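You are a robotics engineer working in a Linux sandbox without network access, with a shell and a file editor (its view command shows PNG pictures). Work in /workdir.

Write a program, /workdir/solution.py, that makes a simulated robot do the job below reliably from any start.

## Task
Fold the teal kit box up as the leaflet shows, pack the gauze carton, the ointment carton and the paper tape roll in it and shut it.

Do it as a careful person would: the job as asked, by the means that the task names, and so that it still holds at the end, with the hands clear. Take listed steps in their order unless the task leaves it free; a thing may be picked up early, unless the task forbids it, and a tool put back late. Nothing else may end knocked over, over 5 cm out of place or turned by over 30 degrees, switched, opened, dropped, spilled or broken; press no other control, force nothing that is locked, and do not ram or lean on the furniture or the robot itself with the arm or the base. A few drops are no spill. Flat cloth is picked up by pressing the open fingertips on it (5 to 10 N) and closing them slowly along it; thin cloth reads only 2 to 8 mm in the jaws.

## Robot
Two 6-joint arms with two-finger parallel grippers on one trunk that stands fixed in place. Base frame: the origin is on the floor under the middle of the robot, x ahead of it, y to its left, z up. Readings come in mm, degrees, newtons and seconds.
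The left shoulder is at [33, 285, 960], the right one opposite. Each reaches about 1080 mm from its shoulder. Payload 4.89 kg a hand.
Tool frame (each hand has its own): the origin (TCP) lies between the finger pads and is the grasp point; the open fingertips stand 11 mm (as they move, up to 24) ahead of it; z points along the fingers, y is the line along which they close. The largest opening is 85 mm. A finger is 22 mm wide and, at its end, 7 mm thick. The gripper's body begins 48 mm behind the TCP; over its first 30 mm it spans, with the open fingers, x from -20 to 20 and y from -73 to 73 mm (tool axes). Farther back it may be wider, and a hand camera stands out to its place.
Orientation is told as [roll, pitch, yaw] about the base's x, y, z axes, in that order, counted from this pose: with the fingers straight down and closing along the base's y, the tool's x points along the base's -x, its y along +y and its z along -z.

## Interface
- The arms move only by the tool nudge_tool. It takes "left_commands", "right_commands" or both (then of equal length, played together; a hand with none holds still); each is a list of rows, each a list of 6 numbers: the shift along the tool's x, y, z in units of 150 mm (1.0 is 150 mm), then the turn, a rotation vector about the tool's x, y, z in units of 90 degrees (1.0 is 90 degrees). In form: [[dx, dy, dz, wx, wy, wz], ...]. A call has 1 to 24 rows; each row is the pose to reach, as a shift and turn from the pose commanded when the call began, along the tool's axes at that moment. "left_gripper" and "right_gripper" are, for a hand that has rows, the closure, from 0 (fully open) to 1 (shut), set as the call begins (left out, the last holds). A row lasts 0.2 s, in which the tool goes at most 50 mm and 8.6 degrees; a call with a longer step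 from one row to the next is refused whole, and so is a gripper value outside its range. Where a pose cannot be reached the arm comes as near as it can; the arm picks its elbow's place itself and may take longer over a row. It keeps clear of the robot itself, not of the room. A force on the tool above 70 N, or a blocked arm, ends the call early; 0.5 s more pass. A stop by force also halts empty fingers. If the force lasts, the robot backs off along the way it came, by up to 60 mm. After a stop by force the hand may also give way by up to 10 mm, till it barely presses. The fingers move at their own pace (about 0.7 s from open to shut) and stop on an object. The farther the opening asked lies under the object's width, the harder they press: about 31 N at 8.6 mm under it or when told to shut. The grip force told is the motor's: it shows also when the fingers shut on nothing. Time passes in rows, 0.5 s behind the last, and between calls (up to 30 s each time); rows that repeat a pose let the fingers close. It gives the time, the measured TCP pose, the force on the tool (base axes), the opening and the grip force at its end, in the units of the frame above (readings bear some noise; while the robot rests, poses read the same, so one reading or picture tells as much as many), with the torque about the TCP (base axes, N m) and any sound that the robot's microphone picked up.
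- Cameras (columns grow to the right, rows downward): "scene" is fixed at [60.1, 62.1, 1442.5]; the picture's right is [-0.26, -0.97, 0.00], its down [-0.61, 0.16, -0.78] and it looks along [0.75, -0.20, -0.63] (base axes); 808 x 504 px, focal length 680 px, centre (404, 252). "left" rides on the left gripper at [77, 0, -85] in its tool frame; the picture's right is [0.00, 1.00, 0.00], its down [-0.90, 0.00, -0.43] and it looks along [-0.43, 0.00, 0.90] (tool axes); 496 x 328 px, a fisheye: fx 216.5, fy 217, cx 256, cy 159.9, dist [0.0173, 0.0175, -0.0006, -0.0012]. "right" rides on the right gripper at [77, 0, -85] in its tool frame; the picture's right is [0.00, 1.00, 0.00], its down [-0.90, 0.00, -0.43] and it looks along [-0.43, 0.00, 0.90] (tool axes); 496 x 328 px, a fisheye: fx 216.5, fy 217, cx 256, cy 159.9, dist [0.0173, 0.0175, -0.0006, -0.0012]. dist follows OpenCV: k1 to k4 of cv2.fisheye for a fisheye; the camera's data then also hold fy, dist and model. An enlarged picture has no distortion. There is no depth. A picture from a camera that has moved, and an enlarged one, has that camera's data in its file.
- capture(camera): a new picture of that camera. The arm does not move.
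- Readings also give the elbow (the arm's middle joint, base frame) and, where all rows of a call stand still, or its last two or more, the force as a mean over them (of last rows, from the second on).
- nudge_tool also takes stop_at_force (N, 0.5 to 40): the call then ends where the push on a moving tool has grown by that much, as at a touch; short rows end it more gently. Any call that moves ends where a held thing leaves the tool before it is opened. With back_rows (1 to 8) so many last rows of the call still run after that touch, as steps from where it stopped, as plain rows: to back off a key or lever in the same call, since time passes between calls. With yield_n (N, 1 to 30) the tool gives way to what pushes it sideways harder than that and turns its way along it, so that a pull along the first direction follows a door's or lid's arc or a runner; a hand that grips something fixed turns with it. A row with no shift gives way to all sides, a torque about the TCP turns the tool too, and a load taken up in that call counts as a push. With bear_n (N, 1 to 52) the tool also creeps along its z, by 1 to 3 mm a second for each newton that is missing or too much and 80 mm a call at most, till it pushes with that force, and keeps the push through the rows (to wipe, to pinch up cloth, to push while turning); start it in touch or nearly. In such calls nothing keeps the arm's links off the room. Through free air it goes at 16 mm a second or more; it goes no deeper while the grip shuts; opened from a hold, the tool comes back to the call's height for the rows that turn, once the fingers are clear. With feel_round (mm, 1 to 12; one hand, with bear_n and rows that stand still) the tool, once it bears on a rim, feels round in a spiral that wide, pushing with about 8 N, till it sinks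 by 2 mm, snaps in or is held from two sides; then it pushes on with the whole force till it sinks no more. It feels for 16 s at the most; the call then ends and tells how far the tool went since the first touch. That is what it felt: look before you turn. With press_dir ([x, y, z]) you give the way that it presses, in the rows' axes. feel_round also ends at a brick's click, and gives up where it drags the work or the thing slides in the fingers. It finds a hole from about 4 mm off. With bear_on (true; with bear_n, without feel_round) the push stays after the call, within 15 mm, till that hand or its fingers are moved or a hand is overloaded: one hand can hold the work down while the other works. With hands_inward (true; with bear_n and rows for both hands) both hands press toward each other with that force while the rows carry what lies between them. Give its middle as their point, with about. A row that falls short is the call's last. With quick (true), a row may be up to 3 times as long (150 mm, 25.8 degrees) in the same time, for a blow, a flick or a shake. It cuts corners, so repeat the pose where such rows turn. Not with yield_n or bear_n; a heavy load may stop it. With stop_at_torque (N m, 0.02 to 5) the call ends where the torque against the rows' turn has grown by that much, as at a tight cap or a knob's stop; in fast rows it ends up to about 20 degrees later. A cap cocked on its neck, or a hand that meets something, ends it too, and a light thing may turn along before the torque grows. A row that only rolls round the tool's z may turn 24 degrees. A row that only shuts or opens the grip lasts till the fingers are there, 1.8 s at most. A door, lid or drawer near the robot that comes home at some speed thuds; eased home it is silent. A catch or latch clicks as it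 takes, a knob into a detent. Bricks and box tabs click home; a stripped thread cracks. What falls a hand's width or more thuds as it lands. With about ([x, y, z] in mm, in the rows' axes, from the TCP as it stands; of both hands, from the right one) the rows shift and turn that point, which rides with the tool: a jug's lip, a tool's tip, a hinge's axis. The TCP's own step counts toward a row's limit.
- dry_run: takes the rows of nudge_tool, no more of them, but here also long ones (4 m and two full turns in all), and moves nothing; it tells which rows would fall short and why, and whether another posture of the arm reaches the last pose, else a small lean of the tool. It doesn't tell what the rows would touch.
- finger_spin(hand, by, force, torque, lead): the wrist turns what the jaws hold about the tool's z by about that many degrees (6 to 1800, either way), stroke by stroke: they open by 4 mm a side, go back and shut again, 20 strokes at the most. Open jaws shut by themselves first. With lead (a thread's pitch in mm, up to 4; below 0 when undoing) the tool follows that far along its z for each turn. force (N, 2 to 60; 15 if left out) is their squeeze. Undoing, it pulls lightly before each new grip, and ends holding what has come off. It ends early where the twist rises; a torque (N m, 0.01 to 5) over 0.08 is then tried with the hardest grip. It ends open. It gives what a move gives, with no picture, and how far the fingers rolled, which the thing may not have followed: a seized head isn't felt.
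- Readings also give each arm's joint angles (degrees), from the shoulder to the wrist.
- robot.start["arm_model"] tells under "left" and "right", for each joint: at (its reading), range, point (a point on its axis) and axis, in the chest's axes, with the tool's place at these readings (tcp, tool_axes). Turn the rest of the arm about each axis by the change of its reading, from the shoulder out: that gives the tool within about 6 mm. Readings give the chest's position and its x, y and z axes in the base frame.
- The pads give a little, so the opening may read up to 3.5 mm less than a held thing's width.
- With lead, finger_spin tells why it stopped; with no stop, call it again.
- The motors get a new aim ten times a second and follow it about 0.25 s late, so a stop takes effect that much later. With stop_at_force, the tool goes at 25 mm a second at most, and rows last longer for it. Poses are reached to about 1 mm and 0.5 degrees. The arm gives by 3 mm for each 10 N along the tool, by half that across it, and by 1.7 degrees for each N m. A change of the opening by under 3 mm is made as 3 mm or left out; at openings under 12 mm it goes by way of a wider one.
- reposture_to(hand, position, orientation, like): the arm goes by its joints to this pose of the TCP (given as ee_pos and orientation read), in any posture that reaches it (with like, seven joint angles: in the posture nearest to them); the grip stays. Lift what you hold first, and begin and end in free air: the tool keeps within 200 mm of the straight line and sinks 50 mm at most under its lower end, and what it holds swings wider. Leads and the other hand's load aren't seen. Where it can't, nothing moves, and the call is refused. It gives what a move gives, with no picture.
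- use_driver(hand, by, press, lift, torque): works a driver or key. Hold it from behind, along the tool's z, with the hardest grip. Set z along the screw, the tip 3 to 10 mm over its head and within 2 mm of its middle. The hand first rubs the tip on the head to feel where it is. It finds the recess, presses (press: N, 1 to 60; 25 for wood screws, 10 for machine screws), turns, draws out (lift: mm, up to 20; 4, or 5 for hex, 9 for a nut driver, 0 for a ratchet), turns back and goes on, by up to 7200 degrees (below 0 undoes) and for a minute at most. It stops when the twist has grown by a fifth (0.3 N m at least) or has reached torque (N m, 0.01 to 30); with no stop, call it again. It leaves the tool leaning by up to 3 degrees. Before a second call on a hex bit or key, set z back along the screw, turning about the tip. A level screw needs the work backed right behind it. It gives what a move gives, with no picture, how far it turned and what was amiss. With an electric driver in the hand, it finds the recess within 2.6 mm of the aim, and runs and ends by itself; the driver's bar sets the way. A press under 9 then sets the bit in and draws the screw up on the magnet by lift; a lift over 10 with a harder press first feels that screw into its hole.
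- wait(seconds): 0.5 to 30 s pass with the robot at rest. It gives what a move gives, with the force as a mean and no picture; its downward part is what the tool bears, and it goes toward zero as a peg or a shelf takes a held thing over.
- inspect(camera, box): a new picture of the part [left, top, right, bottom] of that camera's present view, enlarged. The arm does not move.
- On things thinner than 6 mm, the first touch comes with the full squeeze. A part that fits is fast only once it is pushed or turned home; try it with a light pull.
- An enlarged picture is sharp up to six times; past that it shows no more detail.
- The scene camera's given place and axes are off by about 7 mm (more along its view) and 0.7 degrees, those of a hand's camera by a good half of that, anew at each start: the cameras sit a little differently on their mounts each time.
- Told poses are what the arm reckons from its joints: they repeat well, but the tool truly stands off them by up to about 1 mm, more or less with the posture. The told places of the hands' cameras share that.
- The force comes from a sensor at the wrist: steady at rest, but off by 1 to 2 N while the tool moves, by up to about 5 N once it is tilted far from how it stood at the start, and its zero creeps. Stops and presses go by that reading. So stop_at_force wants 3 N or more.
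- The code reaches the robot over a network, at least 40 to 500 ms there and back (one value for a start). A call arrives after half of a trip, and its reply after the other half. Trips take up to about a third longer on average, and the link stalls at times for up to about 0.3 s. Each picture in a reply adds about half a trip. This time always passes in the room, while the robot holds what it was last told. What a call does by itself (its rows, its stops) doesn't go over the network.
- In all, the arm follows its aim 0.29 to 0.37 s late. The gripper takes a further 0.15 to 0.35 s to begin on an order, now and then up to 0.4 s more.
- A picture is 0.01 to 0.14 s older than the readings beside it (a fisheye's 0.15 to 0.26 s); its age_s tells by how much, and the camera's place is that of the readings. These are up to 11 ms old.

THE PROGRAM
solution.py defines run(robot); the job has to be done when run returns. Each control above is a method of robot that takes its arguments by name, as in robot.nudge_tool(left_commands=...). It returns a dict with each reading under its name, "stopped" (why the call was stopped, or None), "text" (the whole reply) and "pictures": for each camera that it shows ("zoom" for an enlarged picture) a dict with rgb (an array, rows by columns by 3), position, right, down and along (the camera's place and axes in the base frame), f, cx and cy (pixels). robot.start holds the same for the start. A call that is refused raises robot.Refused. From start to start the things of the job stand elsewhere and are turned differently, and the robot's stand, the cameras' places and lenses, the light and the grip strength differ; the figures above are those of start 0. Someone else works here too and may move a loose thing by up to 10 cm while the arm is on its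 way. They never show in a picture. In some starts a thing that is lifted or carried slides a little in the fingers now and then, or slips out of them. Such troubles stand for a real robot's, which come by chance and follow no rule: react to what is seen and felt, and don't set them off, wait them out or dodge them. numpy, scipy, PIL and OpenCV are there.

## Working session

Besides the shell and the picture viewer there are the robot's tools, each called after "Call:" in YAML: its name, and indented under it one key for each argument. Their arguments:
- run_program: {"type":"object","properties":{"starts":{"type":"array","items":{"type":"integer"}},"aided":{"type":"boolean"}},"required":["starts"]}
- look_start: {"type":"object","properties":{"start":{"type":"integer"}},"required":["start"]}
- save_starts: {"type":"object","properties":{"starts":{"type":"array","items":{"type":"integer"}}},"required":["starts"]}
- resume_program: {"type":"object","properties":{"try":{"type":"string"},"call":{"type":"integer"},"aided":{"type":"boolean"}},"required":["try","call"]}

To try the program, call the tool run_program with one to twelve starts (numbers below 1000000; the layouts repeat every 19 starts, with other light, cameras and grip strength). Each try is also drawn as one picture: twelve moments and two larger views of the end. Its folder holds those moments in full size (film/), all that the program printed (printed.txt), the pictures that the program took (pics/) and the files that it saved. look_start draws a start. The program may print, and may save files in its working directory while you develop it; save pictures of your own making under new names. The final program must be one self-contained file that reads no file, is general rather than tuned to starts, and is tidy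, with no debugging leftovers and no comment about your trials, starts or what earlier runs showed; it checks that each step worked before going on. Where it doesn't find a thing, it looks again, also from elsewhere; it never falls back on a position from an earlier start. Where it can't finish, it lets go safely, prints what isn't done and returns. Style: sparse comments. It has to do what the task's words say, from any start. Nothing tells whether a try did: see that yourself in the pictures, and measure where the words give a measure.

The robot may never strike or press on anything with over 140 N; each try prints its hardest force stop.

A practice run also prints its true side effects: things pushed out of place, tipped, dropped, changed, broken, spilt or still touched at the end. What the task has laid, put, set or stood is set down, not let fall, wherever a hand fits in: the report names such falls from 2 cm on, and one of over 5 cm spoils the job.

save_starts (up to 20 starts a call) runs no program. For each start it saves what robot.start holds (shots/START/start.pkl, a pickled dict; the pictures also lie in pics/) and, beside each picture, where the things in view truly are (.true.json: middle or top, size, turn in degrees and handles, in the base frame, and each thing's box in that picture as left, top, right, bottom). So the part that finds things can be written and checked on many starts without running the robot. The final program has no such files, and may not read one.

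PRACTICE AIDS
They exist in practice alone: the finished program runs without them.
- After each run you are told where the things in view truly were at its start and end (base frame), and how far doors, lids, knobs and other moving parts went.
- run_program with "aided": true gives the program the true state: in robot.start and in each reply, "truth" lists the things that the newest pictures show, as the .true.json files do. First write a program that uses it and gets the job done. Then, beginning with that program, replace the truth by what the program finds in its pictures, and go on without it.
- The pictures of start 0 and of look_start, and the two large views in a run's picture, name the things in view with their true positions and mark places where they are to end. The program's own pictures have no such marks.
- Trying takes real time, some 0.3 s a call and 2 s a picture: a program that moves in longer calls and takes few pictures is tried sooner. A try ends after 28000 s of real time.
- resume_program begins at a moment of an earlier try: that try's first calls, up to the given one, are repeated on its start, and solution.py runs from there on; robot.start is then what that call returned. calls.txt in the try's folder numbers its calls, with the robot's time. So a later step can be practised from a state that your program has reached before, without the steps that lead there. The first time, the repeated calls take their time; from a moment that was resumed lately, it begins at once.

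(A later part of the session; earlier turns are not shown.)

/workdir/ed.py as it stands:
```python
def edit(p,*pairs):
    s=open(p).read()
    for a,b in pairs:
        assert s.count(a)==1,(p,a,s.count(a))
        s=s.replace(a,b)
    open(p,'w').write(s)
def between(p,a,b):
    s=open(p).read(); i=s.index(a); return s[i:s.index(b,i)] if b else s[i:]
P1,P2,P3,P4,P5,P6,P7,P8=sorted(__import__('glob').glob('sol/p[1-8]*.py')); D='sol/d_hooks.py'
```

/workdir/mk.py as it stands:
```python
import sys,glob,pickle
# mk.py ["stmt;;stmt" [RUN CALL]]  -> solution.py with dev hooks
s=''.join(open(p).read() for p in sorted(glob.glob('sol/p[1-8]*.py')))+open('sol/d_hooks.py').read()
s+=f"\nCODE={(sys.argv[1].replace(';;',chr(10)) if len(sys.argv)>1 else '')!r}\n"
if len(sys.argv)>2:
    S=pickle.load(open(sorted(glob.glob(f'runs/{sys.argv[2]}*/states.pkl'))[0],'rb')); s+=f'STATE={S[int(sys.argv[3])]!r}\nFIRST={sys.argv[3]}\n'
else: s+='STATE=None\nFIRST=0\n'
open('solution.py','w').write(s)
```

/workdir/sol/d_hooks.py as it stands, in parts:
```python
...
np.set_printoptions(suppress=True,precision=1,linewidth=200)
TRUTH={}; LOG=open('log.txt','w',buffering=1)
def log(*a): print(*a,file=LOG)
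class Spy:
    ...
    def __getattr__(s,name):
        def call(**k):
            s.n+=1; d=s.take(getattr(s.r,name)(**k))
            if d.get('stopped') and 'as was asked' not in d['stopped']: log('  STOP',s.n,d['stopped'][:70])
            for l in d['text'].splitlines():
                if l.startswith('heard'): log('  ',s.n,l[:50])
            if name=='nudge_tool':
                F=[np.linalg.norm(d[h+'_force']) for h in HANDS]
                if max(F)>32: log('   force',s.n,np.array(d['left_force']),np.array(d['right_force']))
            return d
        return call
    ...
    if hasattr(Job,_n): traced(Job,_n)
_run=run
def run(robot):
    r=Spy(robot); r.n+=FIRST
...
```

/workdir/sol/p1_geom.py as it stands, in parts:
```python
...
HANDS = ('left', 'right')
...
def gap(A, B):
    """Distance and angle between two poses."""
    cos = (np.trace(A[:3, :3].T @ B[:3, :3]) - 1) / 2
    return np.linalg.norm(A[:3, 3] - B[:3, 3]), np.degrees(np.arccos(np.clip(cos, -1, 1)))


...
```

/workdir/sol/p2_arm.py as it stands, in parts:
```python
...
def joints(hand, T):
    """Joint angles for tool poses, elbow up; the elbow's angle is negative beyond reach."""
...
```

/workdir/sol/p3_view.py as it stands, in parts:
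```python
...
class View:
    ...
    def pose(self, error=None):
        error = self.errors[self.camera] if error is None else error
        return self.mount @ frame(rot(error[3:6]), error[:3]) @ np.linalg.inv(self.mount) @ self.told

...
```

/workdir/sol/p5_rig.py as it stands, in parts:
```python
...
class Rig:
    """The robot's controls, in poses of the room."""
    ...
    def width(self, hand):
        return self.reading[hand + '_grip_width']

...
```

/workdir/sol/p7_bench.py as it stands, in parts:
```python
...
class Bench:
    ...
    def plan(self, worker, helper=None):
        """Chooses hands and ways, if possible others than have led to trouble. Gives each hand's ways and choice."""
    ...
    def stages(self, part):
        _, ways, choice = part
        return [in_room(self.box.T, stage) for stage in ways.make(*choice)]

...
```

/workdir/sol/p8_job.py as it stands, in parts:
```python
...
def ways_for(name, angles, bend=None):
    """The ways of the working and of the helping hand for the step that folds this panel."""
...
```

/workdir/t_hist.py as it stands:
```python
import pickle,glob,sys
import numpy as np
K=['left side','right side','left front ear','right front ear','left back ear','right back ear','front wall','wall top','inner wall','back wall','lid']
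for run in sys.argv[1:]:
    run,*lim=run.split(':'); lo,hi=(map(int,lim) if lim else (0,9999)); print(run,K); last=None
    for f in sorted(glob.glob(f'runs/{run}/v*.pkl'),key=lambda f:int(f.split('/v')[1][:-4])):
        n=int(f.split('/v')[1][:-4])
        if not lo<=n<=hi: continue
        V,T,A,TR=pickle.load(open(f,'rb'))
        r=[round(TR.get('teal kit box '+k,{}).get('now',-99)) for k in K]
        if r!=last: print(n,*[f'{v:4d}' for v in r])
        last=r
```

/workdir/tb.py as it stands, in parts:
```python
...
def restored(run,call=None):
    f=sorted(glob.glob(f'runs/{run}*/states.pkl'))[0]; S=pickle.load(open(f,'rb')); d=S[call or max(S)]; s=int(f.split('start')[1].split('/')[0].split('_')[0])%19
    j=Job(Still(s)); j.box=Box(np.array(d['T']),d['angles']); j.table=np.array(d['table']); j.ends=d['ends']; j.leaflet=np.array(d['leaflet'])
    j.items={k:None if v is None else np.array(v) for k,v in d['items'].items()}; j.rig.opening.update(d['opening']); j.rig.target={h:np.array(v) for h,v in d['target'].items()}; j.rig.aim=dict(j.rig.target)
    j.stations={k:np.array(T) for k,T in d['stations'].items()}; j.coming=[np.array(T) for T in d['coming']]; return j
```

Call:
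run_program:
  starts: [22,37,24,26,27,29]
  aided: true

```text
start 22: the program ran to its end; ended at 1383 s after 625 calls; force stops 0; side effects: w salve was dropped, not set down; ointment carton was let fall 6 cm into its place; picture: runs/047_start22/film.png
truly, at the start (base frame, mm): teal kit box middle [751.0, -277.0, 741.0], turned 50.0 degrees; gauze carton middle [889.0, -529.0, 751.0], turned -103.0 degrees; teal kit box inside top [750.0, -276.0, 743.0], turned 50.0 degrees; ointment carton middle [1030.0, -400.0, 750.0], turned -166.0 degrees; paper tape roll middle [512.0, 142.0, 749.0], turned -93.0 degrees; teal kit box left side middle [677.0, -366.0, 741.0], turned to 0.0 degrees (shut 90.0, open 0.0); teal kit box lid flap middle [535.0, -99.0, 741.0], turned to 0.0 degrees (shut 90.0, open 0.0); teal kit box left back ear middle [602.0, -304.0, 741.0], turned to 0.0 degrees (shut 90.0, open 0.0); teal kit box left front ear middle [754.0, -430.0, 741.0], turned to -0.0 degrees (shut 90.0, open 0.0); teal kit box right lid wing middle [668.0, -72.0, 741.0], turned to 0.0 degrees (shut 90.0, open 0.0); teal kit box lid middle [604.0, -155.0, 741.0], turned to 0.0 degrees (shut 90.0, open 0.0); teal kit box left lid wing middle [534.0, -235.0, 741.0], turned to 0.0 degrees (shut 90.0, open 0.0); leaflet middle [862.0, -47.0, 873.0], turned -42.0 degrees; teal kit box right back ear middle [749.0, -126.0, 741.0], turned to 0.0 degrees (shut 90.0, open 0.0); teal kit box back wall middle [675.0, -215.0, 741.0], turned to -0.0 degrees (shut 90.0, open 0.0); teal kit box front wall middle [827.0, -340.0, 741.0], turned to -0.0 degrees (shut 90.0, open 0.0)
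truly, at the end (base frame, mm): teal kit box middle [611.0, -232.0, 741.0], turned -139.0 degrees; gauze carton middle [623.0, -196.0, 754.0], turned -49.0 degrees; teal kit box inside top [612.0, -233.0, 743.0], turned -139.0 degrees; ointment carton middle [647.0, -261.0, 753.0], turned -139.0 degrees; paper tape roll middle [583.0, -246.0, 752.0], turned 154.0 degrees; teal kit box right lid wing middle [549.0, -290.0, 771.0], turned to 95.4 degrees (shut 90.0, open 0.0); teal kit box right side middle [541.0, -292.0, 766.0], turned to 89.2 degrees (shut 90.0, open 0.0)
truly, parts that move: teal kit box left side turns from 90 (shut) to 0 (open) degrees: 0 at the start, 0 to 150.4 on the way, 90.3 at the end; teal kit box lid flap turns from 90 (shut) to 0 (open) degrees: 0 at the start, 0 to 106 on the way, 86.9 at the end; teal kit box left back ear turns from 90 (shut) to 0 (open) degrees: 0 at the start, -43.7 to 153.7 on the way, 91.3 at the end; teal kit box left front ear turns from 90 (shut) to 0 (open) degrees: -0 at the start, -43.8 to 157.7 on the way, 89.6 at the end; teal kit box right lid wing turns from 90 (shut) to 0 (open) degrees: 0 at the start, 0 to 159.9 on the way, 95.4 at the end; teal kit box lid turns from 90 (shut) to 0 (open) degrees: 0 at the start, -2.7 to 92.8 on the way, 92.8 at the end; teal kit box left lid wing turns from 90 (shut) to 0 (open) degrees: 0 at the start, 0 to 161 on the way, 96.2 at the end; teal kit box right back ear turns from 90 (shut) to 0 (open) degrees: 0 at the start, -23 to 154.6 on the way, 89.4 at the end
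The box is folded, packed and shut.

start 37: the program ran to its end; ended at 821 s after 346 calls; force stops 0; side effects: none; picture: runs/047_start37/film.png
truly, at the start (base frame, mm): teal kit box middle [711.0, 257.0, 741.0], turned 118.0 degrees; gauze carton middle [941.0, 173.0, 751.0], turned 136.0 degrees; teal kit box inside top [710.0, 256.0, 743.0], turned 118.0 degrees; ointment carton middle [986.0, 287.0, 750.0], turned -116.0 degrees; paper tape roll middle [323.0, 236.0, 749.0], turned 96.0 degrees; leaflet middle [665.0, 534.0, 873.0], turned -3.0 degrees; teal kit box right back ear middle [571.0, 314.0, 741.0], turned to 0.0 degrees (shut 90.0, open 0.0); teal kit box right lid wing middle [490.0, 260.0, 741.0], turned to 0.0 degrees (shut 90.0, open 0.0); teal kit box right side middle [658.0, 360.0, 741.0], turned to 0.0 degrees (shut 90.0, open 0.0); teal kit box left lid wing middle [588.0, 74.0, 741.0], turned to 0.0 degrees (shut 90.0, open 0.0); teal kit box back wall middle [624.0, 212.0, 741.0], turned to -0.0 degrees (shut 90.0, open 0.0); teal kit box lid middle [542.0, 168.0, 741.0], turned to -0.0 degrees (shut 90.0, open 0.0); teal kit box right front ear middle [746.0, 406.0, 741.0], turned to -0.0 degrees (shut 90.0, open 0.0); teal kit box lid flap middle [463.0, 127.0, 741.0], turned to 0.0 degrees (shut 90.0, open 0.0); teal kit box left back ear middle [678.0, 109.0, 741.0], turned to 0.0 degrees (shut 90.0, open 0.0); teal kit box front wall middle [798.0, 303.0, 741.0], turned to -0.0 degrees (shut 90.0, open 0.0)
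truly, at the end (base frame, mm): teal kit box middle [553.0, 144.0, 741.0], turned 91.0 degrees; gauze carton middle [941.0, 173.0, 751.0], turned 136.0 degrees; teal kit box inside top [552.0, 144.0, 743.0], turned 91.0 degrees; ointment carton middle [986.0, 287.0, 750.0], turned -116.0 degrees; paper tape roll middle [289.0, 448.0, 749.0], turned -175.0 degrees; teal kit box right back ear middle [483.0, 213.0, 770.0], turned to 93.3 degrees (shut 90.0, open 0.0); teal kit box right lid wing middle [358.0, 247.0, 742.0], turned to 0.0 degrees (shut 90.0, open 0.0); teal kit box right side middle [552.0, 240.0, 765.0], turned to 79.7 degrees (shut 90.0, open 0.0)
truly, parts that move: teal kit box right back ear turns from 90 (shut) to 0 (open) degrees: 0 at the start, -21.7 to 157.1 on the way, 93.3 at the end; teal kit box right lid wing turns from 90 (shut) to 0 (open) degrees: 0 at the start, 0 to 0 on the way, 0 at the end; teal kit box right side turns from 90 (shut) to 0 (open) degrees: 0 at the start, 0 to 143.9 on the way, 79.7 at the end; teal kit box left lid wing turns from 90 (shut) to 0 (open) degrees: 0 at the start, 0 to 0 on the way, 0 at the end; teal kit box back wall turns from 90 (shut) to 0 (open) degrees: -0 at the start, -0 to 3.1 on the way, 0 at the end; teal kit box lid turns from 90 (shut) to 0 (open) degrees: -0 at the start, -0.1 to -0 on the way, -0 at the end; teal kit box right front ear turns from 90 (shut) to 0 (open) degrees: -0 at the start, -21.8 to 156.4 on the way, 93 at the end; teal kit box lid flap turns from 90 (shut) to 0 (open) degrees: 0 at the start, 0 to 0 on the way, 0 at the end
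Stopped: the left hand did not get to its place. Not done: folding the inner panel, folding the back panel, folding the far wing panel, folding the near wing panel, folding the flap panel, packing the gauze carton, packing the ointment carton, packing the paper tape roll, shutting the box.

start 24: the program ran to its end; ended at 1406 s after 567 calls; force stops 0; side effects: none; picture: runs/047_start24/film.png
truly, at the start (base frame, mm): teal kit box middle [658.0, -115.0, 741.0], turned -145.0 degrees; gauze carton middle [851.0, -414.0, 751.0], turned 4.0 degrees; teal kit box inside top [659.0, -116.0, 743.0], turned -145.0 degrees; ointment carton middle [1011.0, -366.0, 750.0], turned -116.0 degrees; paper tape roll middle [417.0, 71.0, 749.0], turned -15.0 degrees; teal kit box right lid wing middle [683.0, -334.0, 741.0], turned to 0.0 degrees (shut 90.0, open 0.0); teal kit box inner wall middle [570.0, 10.0, 741.0], turned to 0.0 degrees (shut 90.0, open 0.0); teal kit box wall top middle [586.0, -12.0, 741.0], turned to -0.0 degrees (shut 90.0, open 0.0); teal kit box front wall middle [601.0, -34.0, 741.0], turned to -0.0 degrees (shut 90.0, open 0.0); teal kit box right back ear middle [619.0, -261.0, 741.0], turned to 0.0 degrees (shut 90.0, open 0.0); teal kit box left front ear middle [695.0, 34.0, 741.0], turned to -0.0 degrees (shut 90.0, open 0.0); teal kit box lid flap middle [818.0, -344.0, 741.0], turned to 0.0 degrees (shut 90.0, open 0.0); teal kit box right front ear middle [506.0, -99.0, 741.0], turned to -0.0 degrees (shut 90.0, open 0.0); teal kit box lid middle [768.0, -271.0, 741.0], turned to 0.0 degrees (shut 90.0, open 0.0); teal kit box back wall middle [714.0, -195.0, 741.0], turned to -0.0 degrees (shut 90.0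, open 0.0); teal kit box left side middle [752.0, -48.0, 741.0], turned to 0.0 degrees (shut 90.0, open 0.0)
truly, at the end (base frame, mm): teal kit box middle [582.0, -134.0, 741.0], turned -139.0 degrees; gauze carton middle [593.0, -101.0, 754.0], turned 42.0 degrees; teal kit box inside top [583.0, -136.0, 743.0], turned -139.0 degrees; ointment carton middle [618.0, -164.0, 753.0], turned -138.0 degrees; paper tape roll middle [554.0, -145.0, 752.0], turned -123.0 degrees
truly, parts that move: teal kit box right lid wing turns from 90 (shut) to 0 (open) degrees: 0 at the start, 0 to 160.3 on the way, 95.8 at the end; teal kit box inner wall turns from 90 (shut) to 0 (open) degrees: 0 at the start, 0 to 108.4 on the way, 95.2 at the end; teal kit box wall top turns from 90 (shut) to 0 (open) degrees: -0 at the start, -0 to 98.3 on the way, 83.9 at the end; teal kit box front wall turns from 90 (shut) to 0 (open) degrees: -0 at the start, -0 to 90.7 on the way, 89.4 at the end; teal kit box right back ear turns from 90 (shut) to 0 (open) degrees: 0 at the start, -42.2 to 153.6 on the way, 90.2 at the end; teal kit box left front ear turns from 90 (shut) to 0 (open) degrees: -0 at the start, -40.6 to 155.5 on the way, 89.6 at the end; teal kit box lid flap turns from 90 (shut) to 0 (open) degrees: 0 at the start, 0 to 108.6 on the way, 86.8 at the end; teal kit box right front ear turns from 90 (shut) to 0 (open) degrees: -0 at the start, -42.3 to 158.8 on the way, 89.6 at the end
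The box is folded, packed and shut.

start 26: the program ran to its end; ended at 1212 s after 584 calls; force stops 0; side effects: none; picture: runs/047_start26/film.png
truly, at the start (base frame, mm): teal kit box middle [678.0, -135.0, 741.0], turned -134.0 degrees; gauze carton middle [1075.0, -367.0, 751.0], turned -148.0 degrees; teal kit box inside top [679.0, -137.0, 743.0], turned -134.0 degrees; ointment carton middle [970.0, -340.0, 750.0], turned 92.0 degrees; paper tape roll middle [483.0, 8.0, 749.0], turned -152.0 degrees; teal kit box left front ear middle [687.0, 17.0, 741.0], turned to -0.0 degrees (shut 90.0, open 0.0); teal kit box inner wall middle [569.0, -29.0, 741.0], turned to 0.0 degrees (shut 90.0, open 0.0); teal kit box wall top middle [588.0, -48.0, 741.0], turned to -0.0 degrees (shut 90.0, open 0.0); teal kit box front wall middle [608.0, -67.0, 741.0], turned to -0.0 degrees (shut 90.0, open 0.0); teal kit box left side middle [759.0, -52.0, 741.0], turned to 0.0 degrees (shut 90.0, open 0.0); leaflet middle [919.0, -18.0, 873.0], turned -48.0 degrees; teal kit box right back ear middle [668.0, -286.0, 741.0], turned to 0.0 degrees (shut 90.0, open 0.0); teal kit box right front ear middle [526.0, -149.0, 741.0], turned to -0.0 degrees (shut 90.0, open 0.0); teal kit box right lid wing middle [745.0, -346.0, 741.0], turned to 0.0 degrees (shut 90.0, open 0.0); teal kit box right side middle [598.0, -219.0, 741.0], turned to 0.0 degrees (shut 90.0, open 0.0); teal kit box left back ear middle [829.0, -120.0, 741.0], turned to 0.0 degrees (shut 90.0, open 0.0)
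truly, at the end (base frame, mm): teal kit box middle [571.0, -119.0, 741.0], turned -141.0 degrees; gauze carton middle [578.0, -85.0, 754.0], turned -50.0 degrees; teal kit box inside top [572.0, -121.0, 743.0], turned -141.0 degrees; ointment carton middle [604.0, -151.0, 753.0], turned 39.0 degrees; paper tape roll middle [535.0, -137.0, 752.0], turned -142.0 degrees
truly, parts that move: teal kit box left front ear turns from 90 (shut) to 0 (open) degrees: -0 at the start, -60.1 to 154 on the way, 89.6 at the end; teal kit box inner wall turns from 90 (shut) to 0 (open) degrees: 0 at the start, 0 to 108.5 on the way, 94.1 at the end; teal kit box wall top turns from 90 (shut) to 0 (open) degrees: -0 at the start, -0 to 98.7 on the way, 85 at the end; teal kit box front wall turns from 90 (shut) to 0 (open) degrees: -0 at the start, -0 to 90.6 on the way, 89.4 at the end; teal kit box left side turns from 90 (shut) to 0 (open) degrees: 0 at the start, 0 to 156.5 on the way, 91 at the end; teal kit box right back ear turns from 90 (shut) to 0 (open) degrees: 0 at the start, -47 to 155.1 on the way, 90 at the end; teal kit box right front ear turns from 90 (shut) to 0 (open) degrees: -0 at the start, -47.1 to 152.7 on the way, 89.6 at the end; teal kit box right lid wing turns from 90 (shut) to 0 (open) degrees: 0 at the start, 0 to 159.7 on the way, 95.4 at the end
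The box is folded, packed and shut.

start 27: the program ran to its end; ended at 1399 s after 547 calls; force stops 0; side effects: none; picture: runs/047_start27/film.png
truly, at the start (base frame, mm): teal kit box middle [763.0, -186.0, 741.0], turned -125.0 degrees; gauze carton middle [871.0, -464.0, 751.0], turned 9.0 degrees; teal kit box inside top [764.0, -187.0, 743.0], turned -125.0 degrees; ointment carton middle [1028.0, -454.0, 750.0], turned 164.0 degrees; paper tape roll middle [563.0, 143.0, 749.0], turned 117.0 degrees; teal kit box left front ear middle [748.0, -34.0, 741.0], turned to -0.0 degrees (shut 90.0, open 0.0); teal kit box inner wall middle [638.0, -98.0, 741.0], turned to 0.0 degrees (shut 90.0, open 0.0); teal kit box right front ear middle [614.0, -222.0, 741.0], turned to -0.0 degrees (shut 90.0, open 0.0); teal kit box wall top middle [660.0, -113.0, 741.0], turned to -0.0 degrees (shut 90.0, open 0.0); leaflet middle [951.0, 29.0, 873.0], turned -45.0 degrees; teal kit box front wall middle [683.0, -129.0, 741.0], turned to -0.0 degrees (shut 90.0, open 0.0); teal kit box right side middle [695.0, -280.0, 741.0], turned to 0.0 degrees (shut 90.0, open 0.0); teal kit box left side middle [830.0, -92.0, 741.0], turned to 0.0 degrees (shut 90.0, open 0.0); teal kit box right back ear middle [775.0, -337.0, 741.0], turned to 0.0 degrees (shut 90.0, open 0.0)
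truly, at the end (base frame, mm): teal kit box middle [638.0, -116.0, 741.0], turned -140.0 degrees; gauze carton middle [649.0, -83.0, 754.0], turned -49.0 degrees; teal kit box inside top [639.0, -118.0, 743.0], turned -140.0 degrees; ointment carton middle [677.0, -148.0, 753.0], turned -140.0 degrees; paper tape roll middle [609.0, -128.0, 752.0], turned -22.0 degrees
truly, parts that move: teal kit box left front ear turns from 90 (shut) to 0 (open) degrees: -0 at the start, -38.7 to 154.5 on the way, 89.6 at the end; teal kit box inner wall turns from 90 (shut) to 0 (open) degrees: 0 at the start, 0 to 109 on the way, 95.4 at the end; teal kit box right front ear turns from 90 (shut) to 0 (open) degrees: -0 at the start, -28.4 to 155.2 on the way, 89.6 at the end; teal kit box wall top turns from 90 (shut) to 0 (open) degrees: -0 at the start, -0 to 98.4 on the way, 83.7 at the end; teal kit box front wall turns from 90 (shut) to 0 (open) degrees: -0 at the start, -0 to 90.6 on the way, 89.4 at the end; teal kit box right side turns from 90 (shut) to 0 (open) degrees: 0 at the start, 0 to 146.8 on the way, 89.8 at the end; teal kit box left side turns from 90 (shut) to 0 (open) degrees: 0 at the start, 0 to 149.1 on the way, 90.2 at the end; teal kit box right back ear turns from 90 (shut) to 0 (open) degrees: 0 at the start, -28.3 to 154.7 on the way, 89.4 at the end
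The box is folded, packed and shut.

start 29: the program ran to its end; ended at 1108 s after 510 calls; force stops 0; side effects: none; picture: runs/047_start29/film.png
truly, at the start (base frame, mm): teal kit box middle [741.0, -39.0, 741.0], turned -121.0 degrees; gauze carton middle [941.0, -324.0, 751.0], turned -172.0 degrees; teal kit box inside top [743.0, -40.0, 743.0], turned -121.0 degrees; ointment carton middle [1051.0, -279.0, 750.0], turned -91.0 degrees; paper tape roll middle [619.0, 198.0, 749.0], turned -60.0 degrees; teal kit box left front ear middle [716.0, 112.0, 741.0], turned to -0.0 degrees (shut 90.0, open 0.0); teal kit box inner wall middle [611.0, 41.0, 741.0], turned to 0.0 degrees (shut 90.0, open 0.0); teal kit box right back ear middle [765.0, -188.0, 741.0], turned to 0.0 degrees (shut 90.0, open 0.0); teal kit box wall top middle [634.0, 27.0, 741.0], turned to -0.0 degrees (shut 90.0, open 0.0); teal kit box front wall middle [658.0, 12.0, 741.0], turned to -0.0 degrees (shut 90.0, open 0.0); teal kit box right side middle [681.0, -138.0, 741.0], turned to 0.0 degrees (shut 90.0, open 0.0); teal kit box right lid wing middle [853.0, -230.0, 741.0], turned to 0.0 degrees (shut 90.0, open 0.0); teal kit box left side middle [802.0, 60.0, 741.0], turned to 0.0 degrees (shut 90.0, open 0.0); teal kit box right front ear middle [596.0, -85.0, 741.0], turned to -0.0 degrees (shut 90.0, open 0.0); teal kit box back wall middle [825.0, -90.0, 741.0], turned to -0.0 degrees (shut 90.0, open 0.0); teal kit box lid middle [905.0, -138.0, 741.0], turned to 0.0 degrees (shut 90.0, open 0.0)
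truly, at the end (base frame, mm): teal kit box middle [671.0, -11.0, 741.0], turned -138.0 degrees; gauze carton middle [679.0, 23.0, 754.0], turned -49.0 degrees; teal kit box inside top [672.0, -13.0, 743.0], turned -138.0 degrees; ointment carton middle [711.0, -42.0, 753.0], turned -138.0 degrees; paper tape roll middle [640.0, -26.0, 752.0], turned 162.0 degrees
truly, parts that move: teal kit box left front ear turns from 90 (shut) to 0 (open) degrees: -0 at the start, -27.9 to 154.4 on the way, 89.6 at the end; teal kit box inner wall turns from 90 (shut) to 0 (open) degrees: 0 at the start, 0 to 109.4 on the way, 95.7 at the end; teal kit box right back ear turns from 90 (shut) to 0 (open) degrees: 0 at the start, -27.9 to 156.1 on the way, 92.3 at the end; teal kit box wall top turns from 90 (shut) to 0 (open) degrees: -0 at the start, -0 to 98 on the way, 83.4 at the end; teal kit box front wall turns from 90 (shut) to 0 (open) degrees: -0 at the start, -0 to 90.7 on the way, 89.4 at the end; teal kit box right side turns from 90 (shut) to 0 (open) degrees: 0 at the start, 0 to 146.5 on the way, 89.2 at the end; teal kit box right lid wing turns from 90 (shut) to 0 (open) degrees: 0 at the start, 0 to 159.2 on the way, 95.1 at the end; teal kit box left side turns from 90 (shut) to 0 (open) degrees: 0 at the start, 0 to 146.2 on the way, 89.2 at the end
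The box is folded, packed and shut.
```

```bash
cd /workdir
python lg.py 047 2600
```

```text
== 047_start22
plan_stations -86,-284 d -1.0 drag drag drag fside 160 85(86) drag nside 157 89(89) ffe 156 93(92) nfe 156 95(94) drag fbe 156 92(92) nbe 156 94(92) front 90 45(44) roll_over 89(90) click carry back 90 36(36) lay_lid_flat 4(4) carry fwing 172 6(5) lay_lid_flat carry nwing 169 7(6) lay_lid_flat flap 112 7(6) lay_lid_flat carry gauze ointment 
    TROUBLE 553 Failed the ointment carton could not be moved in persist pack shift_item
    tape roll shut 88(88) push_in 92(93) let_go # 625 end {'front': 89, 'top': 84, 'inner': 95, 'back': 88, 'lid': 93, 'flap': 87, 'ns': 89, 'nfe': 90, 'nbe': 89, 'nw': 95, 'fs': 90, 'ffe': 90, 'fbe': 91, 'fw': 96}
== 047_start24
plan_stations -85,69 d 1.0 gauze drag drag drag fside 160 91(89) nside 157 88(89) ffe 156 94(92) nfe 156 95(95) fbe 156 92(92) nbe 156 93(92) drag drag front 90 44(45) drag roll_over 87(90) 83(78) click back 90 36(36) lay_lid_flat 3(4) carry fwing 172 3(5) lay_lid_flat nwing 169 4(6) lay_lid_flat flap 112 5(6) lay_lid_flat gauze ointment tape roll shut 85(88) push_in 94(93) let_go # 567 end {'front': 89, 'top': 84, 'inner': 95, 'back': 88, 'lid': 93, 'flap': 87, 'ns': 90, 'nfe': 90, 'nbe': 90, 'nw': 96, 'fs': 90, 'ffe': 90, 'fbe': 92, 'fw': 99}
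== 047_start26
plan_stations 39,-137 d 1.0 ointment tape roll drag drag fside 160 84(85) fside 168 94(93) nside 157 90(90) ffe 156 93(92) drag nfe 156 91(91) fbe 156 93(92) nbe 156 93(92) front 90 44(44) roll_over 90(90) 83(78) click back 90 35(35) lay_lid_flat 1(4) carry fwing 172 3(5) lay_lid_flat carry nwing 169 4(6) lay_lid_flat flap 112 5(6) lay_lid_flat gauze ointment tape roll shut 89(88) push_in 92(93) let_go # 584 end {'front': 89, 'top': 85, 'inner': 94, 'back': 88, 'lid': 93, 'flap': 86, 'ns': 90, 'nfe': 90, 'nbe': 90, 'nw': 95, 'fs': 91, 'ffe': 90, 'fbe': 91, 'fw': 100}
== 047_start27
plan_stations -186 d 1.0 gauze drag drag fside 160 88(89) nside 157 87(87) ffe 156 93(92) nfe 156 93(90) fbe 156 72(89) fbe 156 72(89) 91(88) nbe 156 92(92) front 90 45(45) drag roll_over 88(90) click back 90 36(36) lay_lid_flat 4(3) fwing 172 5(5) lay_lid_flat nwing 169 6(5) lay_lid_flat flap 112 7(6) lay_lid_flat gauze ointment tape roll shut 87(88) push_in 92(93) let_go # 547 end {'front': 89, 'top': 84, 'inner': 95, 'back': 87, 'lid': 93, 'flap': 87, 'ns': 90, 'nfe': 90, 'nbe': 89, 'nw': 96, 'fs': 90, 'ffe': 90, 'fbe': 89, 'fw': 99}
== 047_start29
plan_stations -114 d 1.0 drag drag fside 160 87(87) drag nside 157 87(87) ffe 156 92(91) nfe 156 96(93) fbe 156 89(88) nbe 156 94(93) front 90 44(44) roll_over 88(90) 83(77) click carry back 90 35(36) lay_lid_flat 5(4) fwing 172 8(6) lay_lid_flat carry nwing 169 8(7) lay_lid_flat flap 112 9(7) lay_lid_flat gauze ointment tape roll shut 89(89) push_in 91(92) let_go # 510 end {'front': 89, 'top': 83, 'inner': 96, 'back': 89, 'lid': 92, 'flap': 88, 'ns': 89, 'nfe': 90, 'nbe': 92, 'nw': 95, 'fs': 89, 'ffe': 90, 'fbe': 89, 'fw': 96}
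== 047_start37
plan_stations -121,-319,-99 d -1.0 tape roll drag drag fside 160 86(85) drag nside 157 91(91) ffe 156 91(91) nfe 156 93(92) fbe 156 93(93) nbe 156 91(90) front 90 44(44) roll_over 
    TROUBLE 263 Slipped stopped in row 5 (left hand): the held thing left the tool in persist roll_over move
    41(17) roll_over 
    TROUBLE 289 Failed the right hand did not get to its place in roll_over approach travel settle
    41(17) roll_over 41(17) 
    force 308 [11.3 -0.8 31.3] [ 1.  -1.5 11.9]
    force 309 [10.3 -1.1 46.7] [ 1.4 -1.1 11.5]
    TROUBLE 309 Failed a hand met something hard in persist roll_over move
    force 310 [17.5 -1.7 28.8] [-0.7 -1.7 12.2]
    [front=42(28) top=0(78) ns=91(82) fs=86(80)] roll_over 
    TROUBLE 328 Failed the left hand did not get to its place in roll_over approach travel settle
    [front=42(28) top=0(78) ns=91(82) fs=86(80)] roll_over 
    TROUBLE 335 Failed the left hand did not get to its place in roll_over approach travel settle
    [front=42(28) top=0(78) ns=91(82) fs=86(80)] roll_over 
    TROUBLE 342 Failed the left hand did not get to its place in roll_over approach travel settle
    let_go # 346 end {'front': 28, 'top': 78, 'inner': 2, 'back': 0, 'lid': 0, 'flap': 0, 'ns': 80, 'nfe': 93, 'nbe': 93, 'nw': 0, 'fs': 82, 'ffe': 93, 'fbe': 90, 'fw': 0}
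```

```bash
cd /workdir && awk '/shift_item oint/{p=1} /shift_item paper/{p=0} p' runs/047_start22/log.txt | cut -c1-150; echo; awk '/#.* roll_over/{p=1} p' runs/047_start37/log.txt | head -32| cut -c1-150; head -3 runs/047_start37/log.txt | cut -c1-250; python t_hist.py 047_start37:100:300
```

```text
#461 shift_item ointment carton
   plan r turn 0 lean -15 [0, 0, 0, 0] [-8, 44, 3, 180]
 466 ointm box -248,416,-32 err [0.1 0.6] 0 z750
 476 see -48,-86,0.3 err [ 1.8 -0.8] 0.5 0.85/481 sd0.2
 482 see -48,-86,0.2 err [ 1.8 -0.9] 0.4 0.87/508 sd0.2
 485 ointm box -8,47,-0 err [ 1.8 -2.7] -1 z753
   plan r turn 0 lean 30 [0, 0, 0, 180] [8, 44, 3, 180]
 491 ointm box -9,48,-0 err [ 3.3 -1.7] -1 z753
 497 see -48,-86,0.1 err [ 1.8 -1. ] 0.3 0.94/547 sd0.2
 500 ointm box -8,46,1 err [ 1.2 -2.2] 0 z753
   plan r turn 0 lean 30 [0, 0, 0, 180] [8, 44, 3, 180]
 504 ointm box -11,48,1 err [ 4.2 -1.2] 0 z753
 510 see -48,-86,0.1 err [ 1.9 -0.9] 0.3 0.94/549 sd0.2
 513 ointm box -8,46,1 err [ 1.1 -2.1] 0 z753
   plan r turn 0 lean 30 [0, 0, 0, 180] [8, 44, 3, 180]
 517 ointm box -9,48,1 err [ 3.6 -2.1] 0 z753
 523 see -48,-86,0.1 err [ 1.  -0.9] 0.3 0.93/560 sd0.2
 526 ointm box -6,46,1 err [ 0.3 -2.8] 0 z753
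   plan r turn 0 lean 30 [0, 0, 0, 180] [8, 44, 3, 180]
 530 ointm box -9,46,1 err [ 2.3 -1.3] 0 z753
 536 see -48,-85,0.1 err [ 1.1 -0.8] 0.3 0.94/561 sd0.2
 539 ointm box -10,46,1 err [ 2.8 -0.7] 0 z753
   plan r turn 0 lean -15 [0, 0, 0, 0] [-8, 44, 3, 180]
 544 ointm box -9,47,1 err [ 2.8 -1.2] 0 z753
 550 see -48,-85,0.2 err [ 1.2 -0.7] 0.4 0.87/509 sd0.2
 553 ointm box -8,46,1 err [ 2.3 -1.3] 0 z753
 TROUBLE 553 Failed the ointment carton could not be moved in persist pack shift_item
 556 see -48,-85,0.2 err [ 1.3 -0.7] 0.4 0.88/509 sd0.2

#237 roll_over
   plan l[180,-20] r[0,42,3,270,0,30]
 245 see -48,-118,1.0 err [-1.5  0.9] -0.0 0.98/501 sd0.2
  STOP 259 stopped in row 5 (left hand): the held thing left the tool; the comman
  STOP 260 stopped in row 3 (left hand): the held thing left the tool; the comman
  STOP 261 stopped in row 5 (left hand): the held thing left the tool; the comman
  STOP 262 stopped in row 4 (left hand): the held thing left the tool; the comman
  STOP 263 stopped in row 5 (left hand): the held thing left the tool; the comman
 TROUBLE 263 Slipped stopped in row 5 (left hand): the held thing left the tool in persist roll_over move
  STOP 270 stopped in row 4 (left hand): the held thing left the tool; the comman
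 286 see -49,-119,0.8 err [-1.   1.5] -0.2 0.87/529 sd0.2 front=41(17) top=0(57)
#286 roll_over
   plan l[0,-20] r[0,42,3,300,0,30]
 TROUBLE 289 Failed the right hand did not get to its place in roll_over approach travel settle
 293 see -50,-119,0.9 err [-0.9  1.6] -0.2 0.91/524 sd0.2 front=41(17) top=0(57)
#293 roll_over
   plan l[0,-20] r[0,42,3,300,0,30]
 298 see -50,-119,0.9 err [-1.   1.5] -0.2 0.89/520 sd0.2 front=41(17) top=0(57)
   force 308 [11.3 -0.8 31.3] [ 1.  -1.5 11.9]
   force 309 [10.3 -1.1 46.7] [ 1.4 -1.1 11.5]
 TROUBLE 309 Failed a hand met something hard in persist roll_over move
   force 310 [17.5 -1.7 28.8] [-0.7 -1.7 12.2]
 326 see -50,-120,0.9 err [-0.7  1.8] -0.2 0.85/532 sd0.2 front=42(28) top=0(78) ns=91(82) fs=86(80)
#326 roll_over
   plan l[180,-10] r[0,42,3,330,0,30]
 TROUBLE 328 Failed the left hand did not get to its place in roll_over approach travel settle
 333 see -50,-120,0.9 err [-0.7  1.8] -0.2 0.82/570 sd0.2 front=42(28) top=0(78) ns=91(82) fs=86(80)
#333 roll_over
   plan l[180,-10] r[0,42,3,330,0,30]
 TROUBLE 335 Failed the left hand did not get to its place in roll_over approach travel settle
 340 see -50,-120,0.9 err [-0.7  1.8] -0.2 0.82/573 sd0.2 front=42(28) top=0(78) ns=91(82) fs=86(80)
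#340 roll_over
   plan l[0,0,3,0,0,0]
#35 plan_stations
room: edge [671.9  95.9 739.5] -0.1 ends [-485.  512.] leaflet [-350.  -17.    0.] box [-162.   38.    0.] {'g': [-79.0, 269.0], 'o': [-193.0, 313.0], 'p': [-141.0, -350.0]}
047_start37 ['left side', 'right side', 'left front ear', 'right front ear', 'left back ear', 'right back ear', 'front wall', 'wall top', 'inner wall', 'back wall', 'lid']
106    0   85    0   -9    0   -9    0    0    0    0    0
142   91   85  -27   -9  -27   -9    0    0    0    0    0
161   90   86  -27   91  -27   -9    0    0    0    0    0
180   90   86   92   91  -27   -9    0    0    0    0    0
198   90   86   92   91  -27   93    0    0    0    0    0
219   90   86   92   91   90   93    0    0    0    0    0
237   90   86   92   92   90   93   44    0    0    0    0
286   90   86   93   93   90   93   17   57    1    0    0
```

```bash
cd /workdir && cat sol/p2_arm.py | sed -n 1,84p; sed -n 100,120p sol/p2_arm.py; python - <<'E'
from ed import *
edit(D,("""            if name=='nudge_tool':
""","""            if name=='nudge_tool':
                for h in HANDS:
                    if h+'_gripper' in k and RIG and SHOWGRIP: log('   grip',s.n,h[0],round(85*(1-k[h+'_gripper']),1),d[h+'_grip_width'],d[h+'_grip_force'])
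"""),("TRUTH={};","TRUTH={}; RIG=[]; SHOWGRIP=False;"),
("_run=run\n","""_settle=Rig.settle
def _settled(self,hands=HANDS):
    for h in hands:
        d,a=gap(self.pose(h),self.target[h])
        if d>4 or a>2: log('   SHORT',self.robot.n,h,round(d),round(a),'q',np.array(self.reading[h+'_joint angles']),'want',joints(h,self.target[h]),[l[:160] for l in self.reading['text'].splitlines() if ':' not in l[:22] or 'short' in l])
    _settle(self,hands)
Rig.settle=_settled
_holds=Rig.holds
def _held(self,h):
    log('   holds',self.robot.n,round(self.opening[h],1),self.width(h),self.reading[h+'_grip_force']); return _holds(self,h)
Rig.holds=_held
_run=run
"""))
E
python mk.py "j.approach(*ways_for('inner', j.box.angles))" 047_start37 286
```

```text
# ---------------------------------------------------------------- the arms

ARM_BASE = np.array([60.0, 420.0, 960.0])
MIRROR = {'left': np.array([1.0, 1, 1]), 'right': np.array([1.0, -1, 1])}
UPPER, FORE, OFFSET, LINK, TOOL = 425.0, 392.0, 134.0, 100.0, 242.0
JOINT_LOW = np.array([-100.0, -90, 5, -60, 15, -172])
JOINT_HIGH = np.array([100.0, 108, 160, 268, 165, 172])
WIDEST = 85.0


def dot(a, b):
    return np.einsum('...i,...i', a, b)


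def joints(hand, T):
    """Joint angles for tool poses, elbow up; the elbow's angle is negative beyond reach."""
    x, z = T[..., :3, 0] * MIRROR[hand], T[..., :3, 2] * MIRROR[hand]
    wrist = T[..., :3, 3] * MIRROR[hand] - TOOL * z - ARM_BASE
    pan = np.arctan2(wrist[..., 1], wrist[..., 0]) + np.arcsin(
        OFFSET / np.maximum(OFFSET, np.hypot(wrist[..., 0], wrist[..., 1])))
    out = np.stack([np.cos(pan), np.sin(pan), 0 * pan], -1)
    across = np.cross(Z, out)
    link = unit(np.cross(z, across))
    tip = wrist - LINK * link
    r, h = dot(tip, out), tip[..., 2]
    cos = (r * r + h * h - UPPER ** 2 - FORE ** 2) / (2 * UPPER * FORE)
    elbow = np.arccos(np.clip(cos, -1, 1))
    shoulder = np.arctan2(r, h) - np.arctan2(FORE * np.sin(elbow), UPPER + FORE * np.cos(elbow))
    pitch = np.arctan2(-link[..., 2], dot(link, out))
    return np.degrees(np.stack([
        -pan, shoulder, elbow - np.maximum(cos - 1, 0), shoulder + elbow - pitch,
        np.arccos(np.clip(-dot(z, across), -1, 1)), np.arctan2(dot(x, np.cross(z, link)), -dot(x, link))], -1))


ARM_RADII = np.array([78.0] * 2 + [66.0] * 2 + [52.0] * 4 + [64.0] * 3 + [46.0] * 5 + [46.0] * 8)
FIXED, UPPER_ARM = 2, 11  # this many of the arm's balls cover its base, and reach up to its elbow


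def chain(hand, q):
    """Tool poses for joint angles, and the middles of balls that cover the arm."""
    pan, shoulder, elbow, bend, tilt, spin = np.moveaxis(np.radians(q)[..., None], -2, 0)
    out = np.cos(pan) * X - np.sin(pan) * Y
    across = np.cross(Z, out)
    upper = UPPER * (np.sin(shoulder) * out + np.cos(shoulder) * Z)
    fore = FORE * (np.sin(shoulder + elbow) * out + np.cos(shoulder + elbow) * Z)
    link = np.cos(shoulder + elbow - bend) * out - np.sin(shoulder + elbow - bend) * Z
    z = -across * np.cos(tilt) - np.cross(link, across) * np.sin(tilt)
    x = np.cross(z, link) * np.sin(spin) - link * np.cos(spin)
    end = upper + fore
    wrist = end - OFFSET * across + LINK * link
    balls = ([0 * out + h * Z for h in (-120, 0)] + [-d * across for d in (70, 145)]
             + [t * upper - 138 * across for t in (0.2, 0.4, 0.6, 0.8)] + [upper - d * across for d in (140, 70, 0)]
             + [upper + t * fore - 7 * across for t in (0.2, 0.36, 0.52, 0.68, 0.84)]
             + [end - d * across for d in (-10, 55)] + [wrist - d * link for d in (115, 55)]
             + [wrist + d * z for d in (-15, 25, 65, 105)])
    x, z = x * MIRROR[hand], z * MIRROR[hand]
    T = np.zeros(x.shape[:-1] + (4, 4))
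    T[..., :3, :] = np.stack([x, np.cross(z, x), z, (wrist + ARM_BASE) * MIRROR[hand] + TOOL * z], -1)
    T[..., 3, 3] = 1
    return T, (np.stack(balls, -2) + ARM_BASE) * MIRROR[hand]


def tip_lead(opening):
    """How far the fingertips stand ahead of the TCP."""
    return 24 - 13 * (opening / WIDEST) ** 2


PADS = 12  # this many of the gripper's balls cover the finger pads


def gripper_balls(opening):
    g, t = opening / 2, tip_lead(opening)
    pads = [(x, s * (g + y), t - z, r) for s in (-1, 1) for x in (-6, 6)
            for y, z, r in ((3, 5, 5), (3.5, 17, 5.5), (7, 31, 6.5))]
    links = [(x, s * y, z, 11) for s in (-1, 1) for x in (-9, 9)
             for y, z in ((g + 14, t - 50), (0.6 * g + 38, -46), (0.3 * g + 52, -64), (0.2 * g + 38, -82))]
    body = [(0, 0, -62 + (opening < 20) * 20, 20), (0, 0, -105, 42), (77, 0, -89, 24), (-50, 0, -105, 27)]
    return np.array(pads + links + body, float)


def carried(poses, balls):
    """The middles of balls that ride with the tool."""
    return np.einsum('...ij,kj->...ki', poses[..., :3, :3], balls[:, :3]) + poses[..., None, :3, 3]


class Posture:
    """One arm along a path: the balls that cover it, gripper first."""

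    def __init__(self, hand, poses, opening, load=()):
        grip = np.array([*gripper_balls(opening), *load])
        self.balls = np.concatenate([carried(poses, grip), chain(hand, joints(hand, poses))[1]], -2)
        self.radii = np.r_[grip[:, 3], ARM_RADII]
        self.gripper = len(grip)

    def own_room(self):
        """Clearance of hand and wrist from the own upper arm and from the trunk."""
        moving, upper = np.r_[PADS:self.gripper, -6:0], slice(self.gripper, self.gripper + UPPER_ARM)
        balls, radii = self.balls[..., moving, :], self.radii[moving]
        return np.minimum(ball_gaps(balls, radii, self.balls[..., upper, :], self.radii[upper]),
                          (balls[..., 0] - radii).min(-1) - 150)

    def room(self, blocks, first=0):
        """Clearance from obstacles, of the moving balls from the given one on."""
        moving = np.r_[first:self.gripper, self.gripper + FIXED:len(self.radii)]
        return clearance(self.balls[..., moving, :], self.radii[moving], blocks)
```

Call:
resume_program:
  try: "047_start37"
  call: 286
  aided: true

```text
start 37: the program ran to its end; ended at 703 s after 7 calls; force stops 0; side effects: none; picture: runs/048_start37/film.png
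truly, at the start (base frame, mm): teal kit box middle [711.0, 257.0, 741.0], turned 118.0 degrees; gauze carton middle [941.0, 173.0, 751.0], turned 136.0 degrees; teal kit box inside top [710.0, 256.0, 743.0], turned 118.0 degrees; ointment carton middle [986.0, 287.0, 750.0], turned -116.0 degrees; paper tape roll middle [323.0, 236.0, 749.0], turned 96.0 degrees; leaflet middle [665.0, 534.0, 873.0], turned -3.0 degrees; teal kit box right back ear middle [571.0, 314.0, 741.0], turned to 0.0 degrees (shut 90.0, open 0.0); teal kit box right lid wing middle [490.0, 260.0, 741.0], turned to 0.0 degrees (shut 90.0, open 0.0); teal kit box right side middle [658.0, 360.0, 741.0], turned to 0.0 degrees (shut 90.0, open 0.0); teal kit box left lid wing middle [588.0, 74.0, 741.0], turned to 0.0 degrees (shut 90.0, open 0.0); teal kit box back wall middle [624.0, 212.0, 741.0], turned to -0.0 degrees (shut 90.0, open 0.0); teal kit box lid middle [542.0, 168.0, 741.0], turned to -0.0 degrees (shut 90.0, open 0.0); teal kit box right front ear middle [746.0, 406.0, 741.0], turned to -0.0 degrees (shut 90.0, open 0.0); teal kit box lid flap middle [463.0, 127.0, 741.0], turned to 0.0 degrees (shut 90.0, open 0.0); teal kit box left back ear middle [678.0, 109.0, 741.0], turned to 0.0 degrees (shut 90.0, open 0.0); teal kit box front wall middle [798.0, 303.0, 741.0], turned to -0.0 degrees (shut 90.0, open 0.0)
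truly, at the end (base frame, mm): teal kit box middle [554.0, 144.0, 742.0], turned 91.0 degrees; gauze carton middle [941.0, 173.0, 751.0], turned 136.0 degrees; teal kit box inside top [552.0, 144.0, 743.0], turned 91.0 degrees; ointment carton middle [986.0, 287.0, 750.0], turned -116.0 degrees; paper tape roll middle [289.0, 448.0, 749.0], turned -175.0 degrees; teal kit box left back ear middle [484.0, 79.0, 765.0], turned to 90.2 degrees (shut 90.0, open 0.0); teal kit box right back ear middle [484.0, 210.0, 767.0], turned to 93.3 degrees (shut 90.0, open 0.0); teal kit box back wall middle [456.0, 143.0, 742.0], turned to 0.0 degrees (shut 90.0, open 0.0); teal kit box inner wall middle [682.0, 146.0, 785.0], turned to 1.2 degrees (shut 90.0, open 0.0); teal kit box left side middle [555.0, 53.0, 766.0], turned to 90.3 degrees (shut 90.0, open 0.0); teal kit box right side middle [553.0, 237.0, 766.0], turned to 85.9 degrees (shut 90.0, open 0.0); teal kit box wall top middle [675.0, 146.0, 759.0], turned to 56.7 degrees (shut 90.0, open 0.0); teal kit box left front ear middle [624.0, 83.0, 765.0], turned to 92.8 degrees (shut 90.0, open 0.0); teal kit box right front ear middle [622.0, 209.0, 768.0], turned to 93.0 degrees (shut 90.0, open 0.0); teal kit box front wall middle [651.0, 145.0, 748.0], turned to 16.8 degrees (shut 90.0, open 0.0); teal kit box lid middle [363.0, 142.0, 742.0], turned to -0.0 degrees (shut 90.0, open 0.0)
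truly, parts that move: teal kit box right back ear turns from 90 (shut) to 0 (open) degrees: 0 at the start, -21.7 to 157.1 on the way, 93.3 at the end; teal kit box right lid wing turns from 90 (shut) to 0 (open) degrees: 0 at the start, 0 to 0 on the way, 0 at the end; teal kit box right side turns from 90 (shut) to 0 (open) degrees: 0 at the start, 0 to 143.9 on the way, 85.9 at the end; teal kit box left lid wing turns from 90 (shut) to 0 (open) degrees: 0 at the start, 0 to 0 on the way, 0 at the end; teal kit box back wall turns from 90 (shut) to 0 (open) degrees: -0 at the start, -0 to 3.1 on the way, 0 at the end; teal kit box lid turns from 90 (shut) to 0 (open) degrees: -0 at the start, -0.1 to -0 on the way, -0 at the end; teal kit box right front ear turns from 90 (shut) to 0 (open) degrees: -0 at the start, -21.8 to 156.4 on the way, 93 at the end; teal kit box lid flap turns from 90 (shut) to 0 (open) degrees: 0 at the start, 0 to 0 on the way, 0 at the end
```

```bash
cd /workdir && cat runs/048_start37/log.txt | cut -c1-700 | head; python - <<'E'
exec(open('tb.py').read())
for c in (286,326):
    j=restored('047_start37',c)
    print({h:(joints(h,j.rig.target[h]).round(),j.rig.target[h][:3,3].round()) for h in HANDS})
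    for p in j.plan(*ways_for('inner',j.box.angles)): P=j.stages(p)[0][0]; print(p[0],p[2],joints(p[0],P).round(),P[:3,3].round())
E
```

```text
   plan l[180,-20] r[0,42,3,270,0,30]
   SHORT 290 right 7 0 q [ 48.5  37.7   0.   96.9 155.8 111.9  43.5] want [ 48.6  37.1  96.7 155.  111.7  43.7] ['right hand out of reach, approached as far as the arm can: row 1 (row 1: the arm would meet the other arm; short by 7.0 mm and 0.0 degrees)', "left joints allow a turn about the tool's z of: [260.0, -80.0]", "right joints allow a turn about the tool's z of: [130.0, -210.0]"]
 293 see -50,-119,0.8 err [-1.   1.5] -0.2 0.88/532 sd0.2 front=41(17) top=0(57)
# 293 end {'front': 17, 'top': 57, 'inner': 1, 'back': 0, 'lid': 0, 'ns': 86, 'nfe': 93, 'nbe': 93, 'fs': 90, 'ffe': 93, 'fbe': 90}
{'left': (array([ 3., 60., 38., 65., 68., 94.]), array([762., 154., 870.])), 'right': (array([ 48.,  37.,  97., 155., 112.,  43.]), array([500., 143., 855.]))}
left (180, -20) [ 3. 61. 38. 65. 68. 93.] [763. 156. 870.]
right (0, 42, 2.8, 270, np.float64(0.0), np.float64(30.0)) [ 49.  37.  97. 155. 112.  44.] [499. 145. 855.]
{'left': (array([  3.,  61.,  38.,  65.,  68., -87.]), array([763., 156., 870.])), 'right': (array([ 49.,  38.,  97., 156., 112.,  78.]), array([499., 145., 847.]))}
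left (180, -20) [ 3. 60. 38. 65. 68. 93.] [762. 156. 870.]
right (0, 42, 2.8, 270, np.float64(0.0), np.float64(30.0)) [ 49.  37.  97. 155. 112.  44.] [498. 145. 855.]
```

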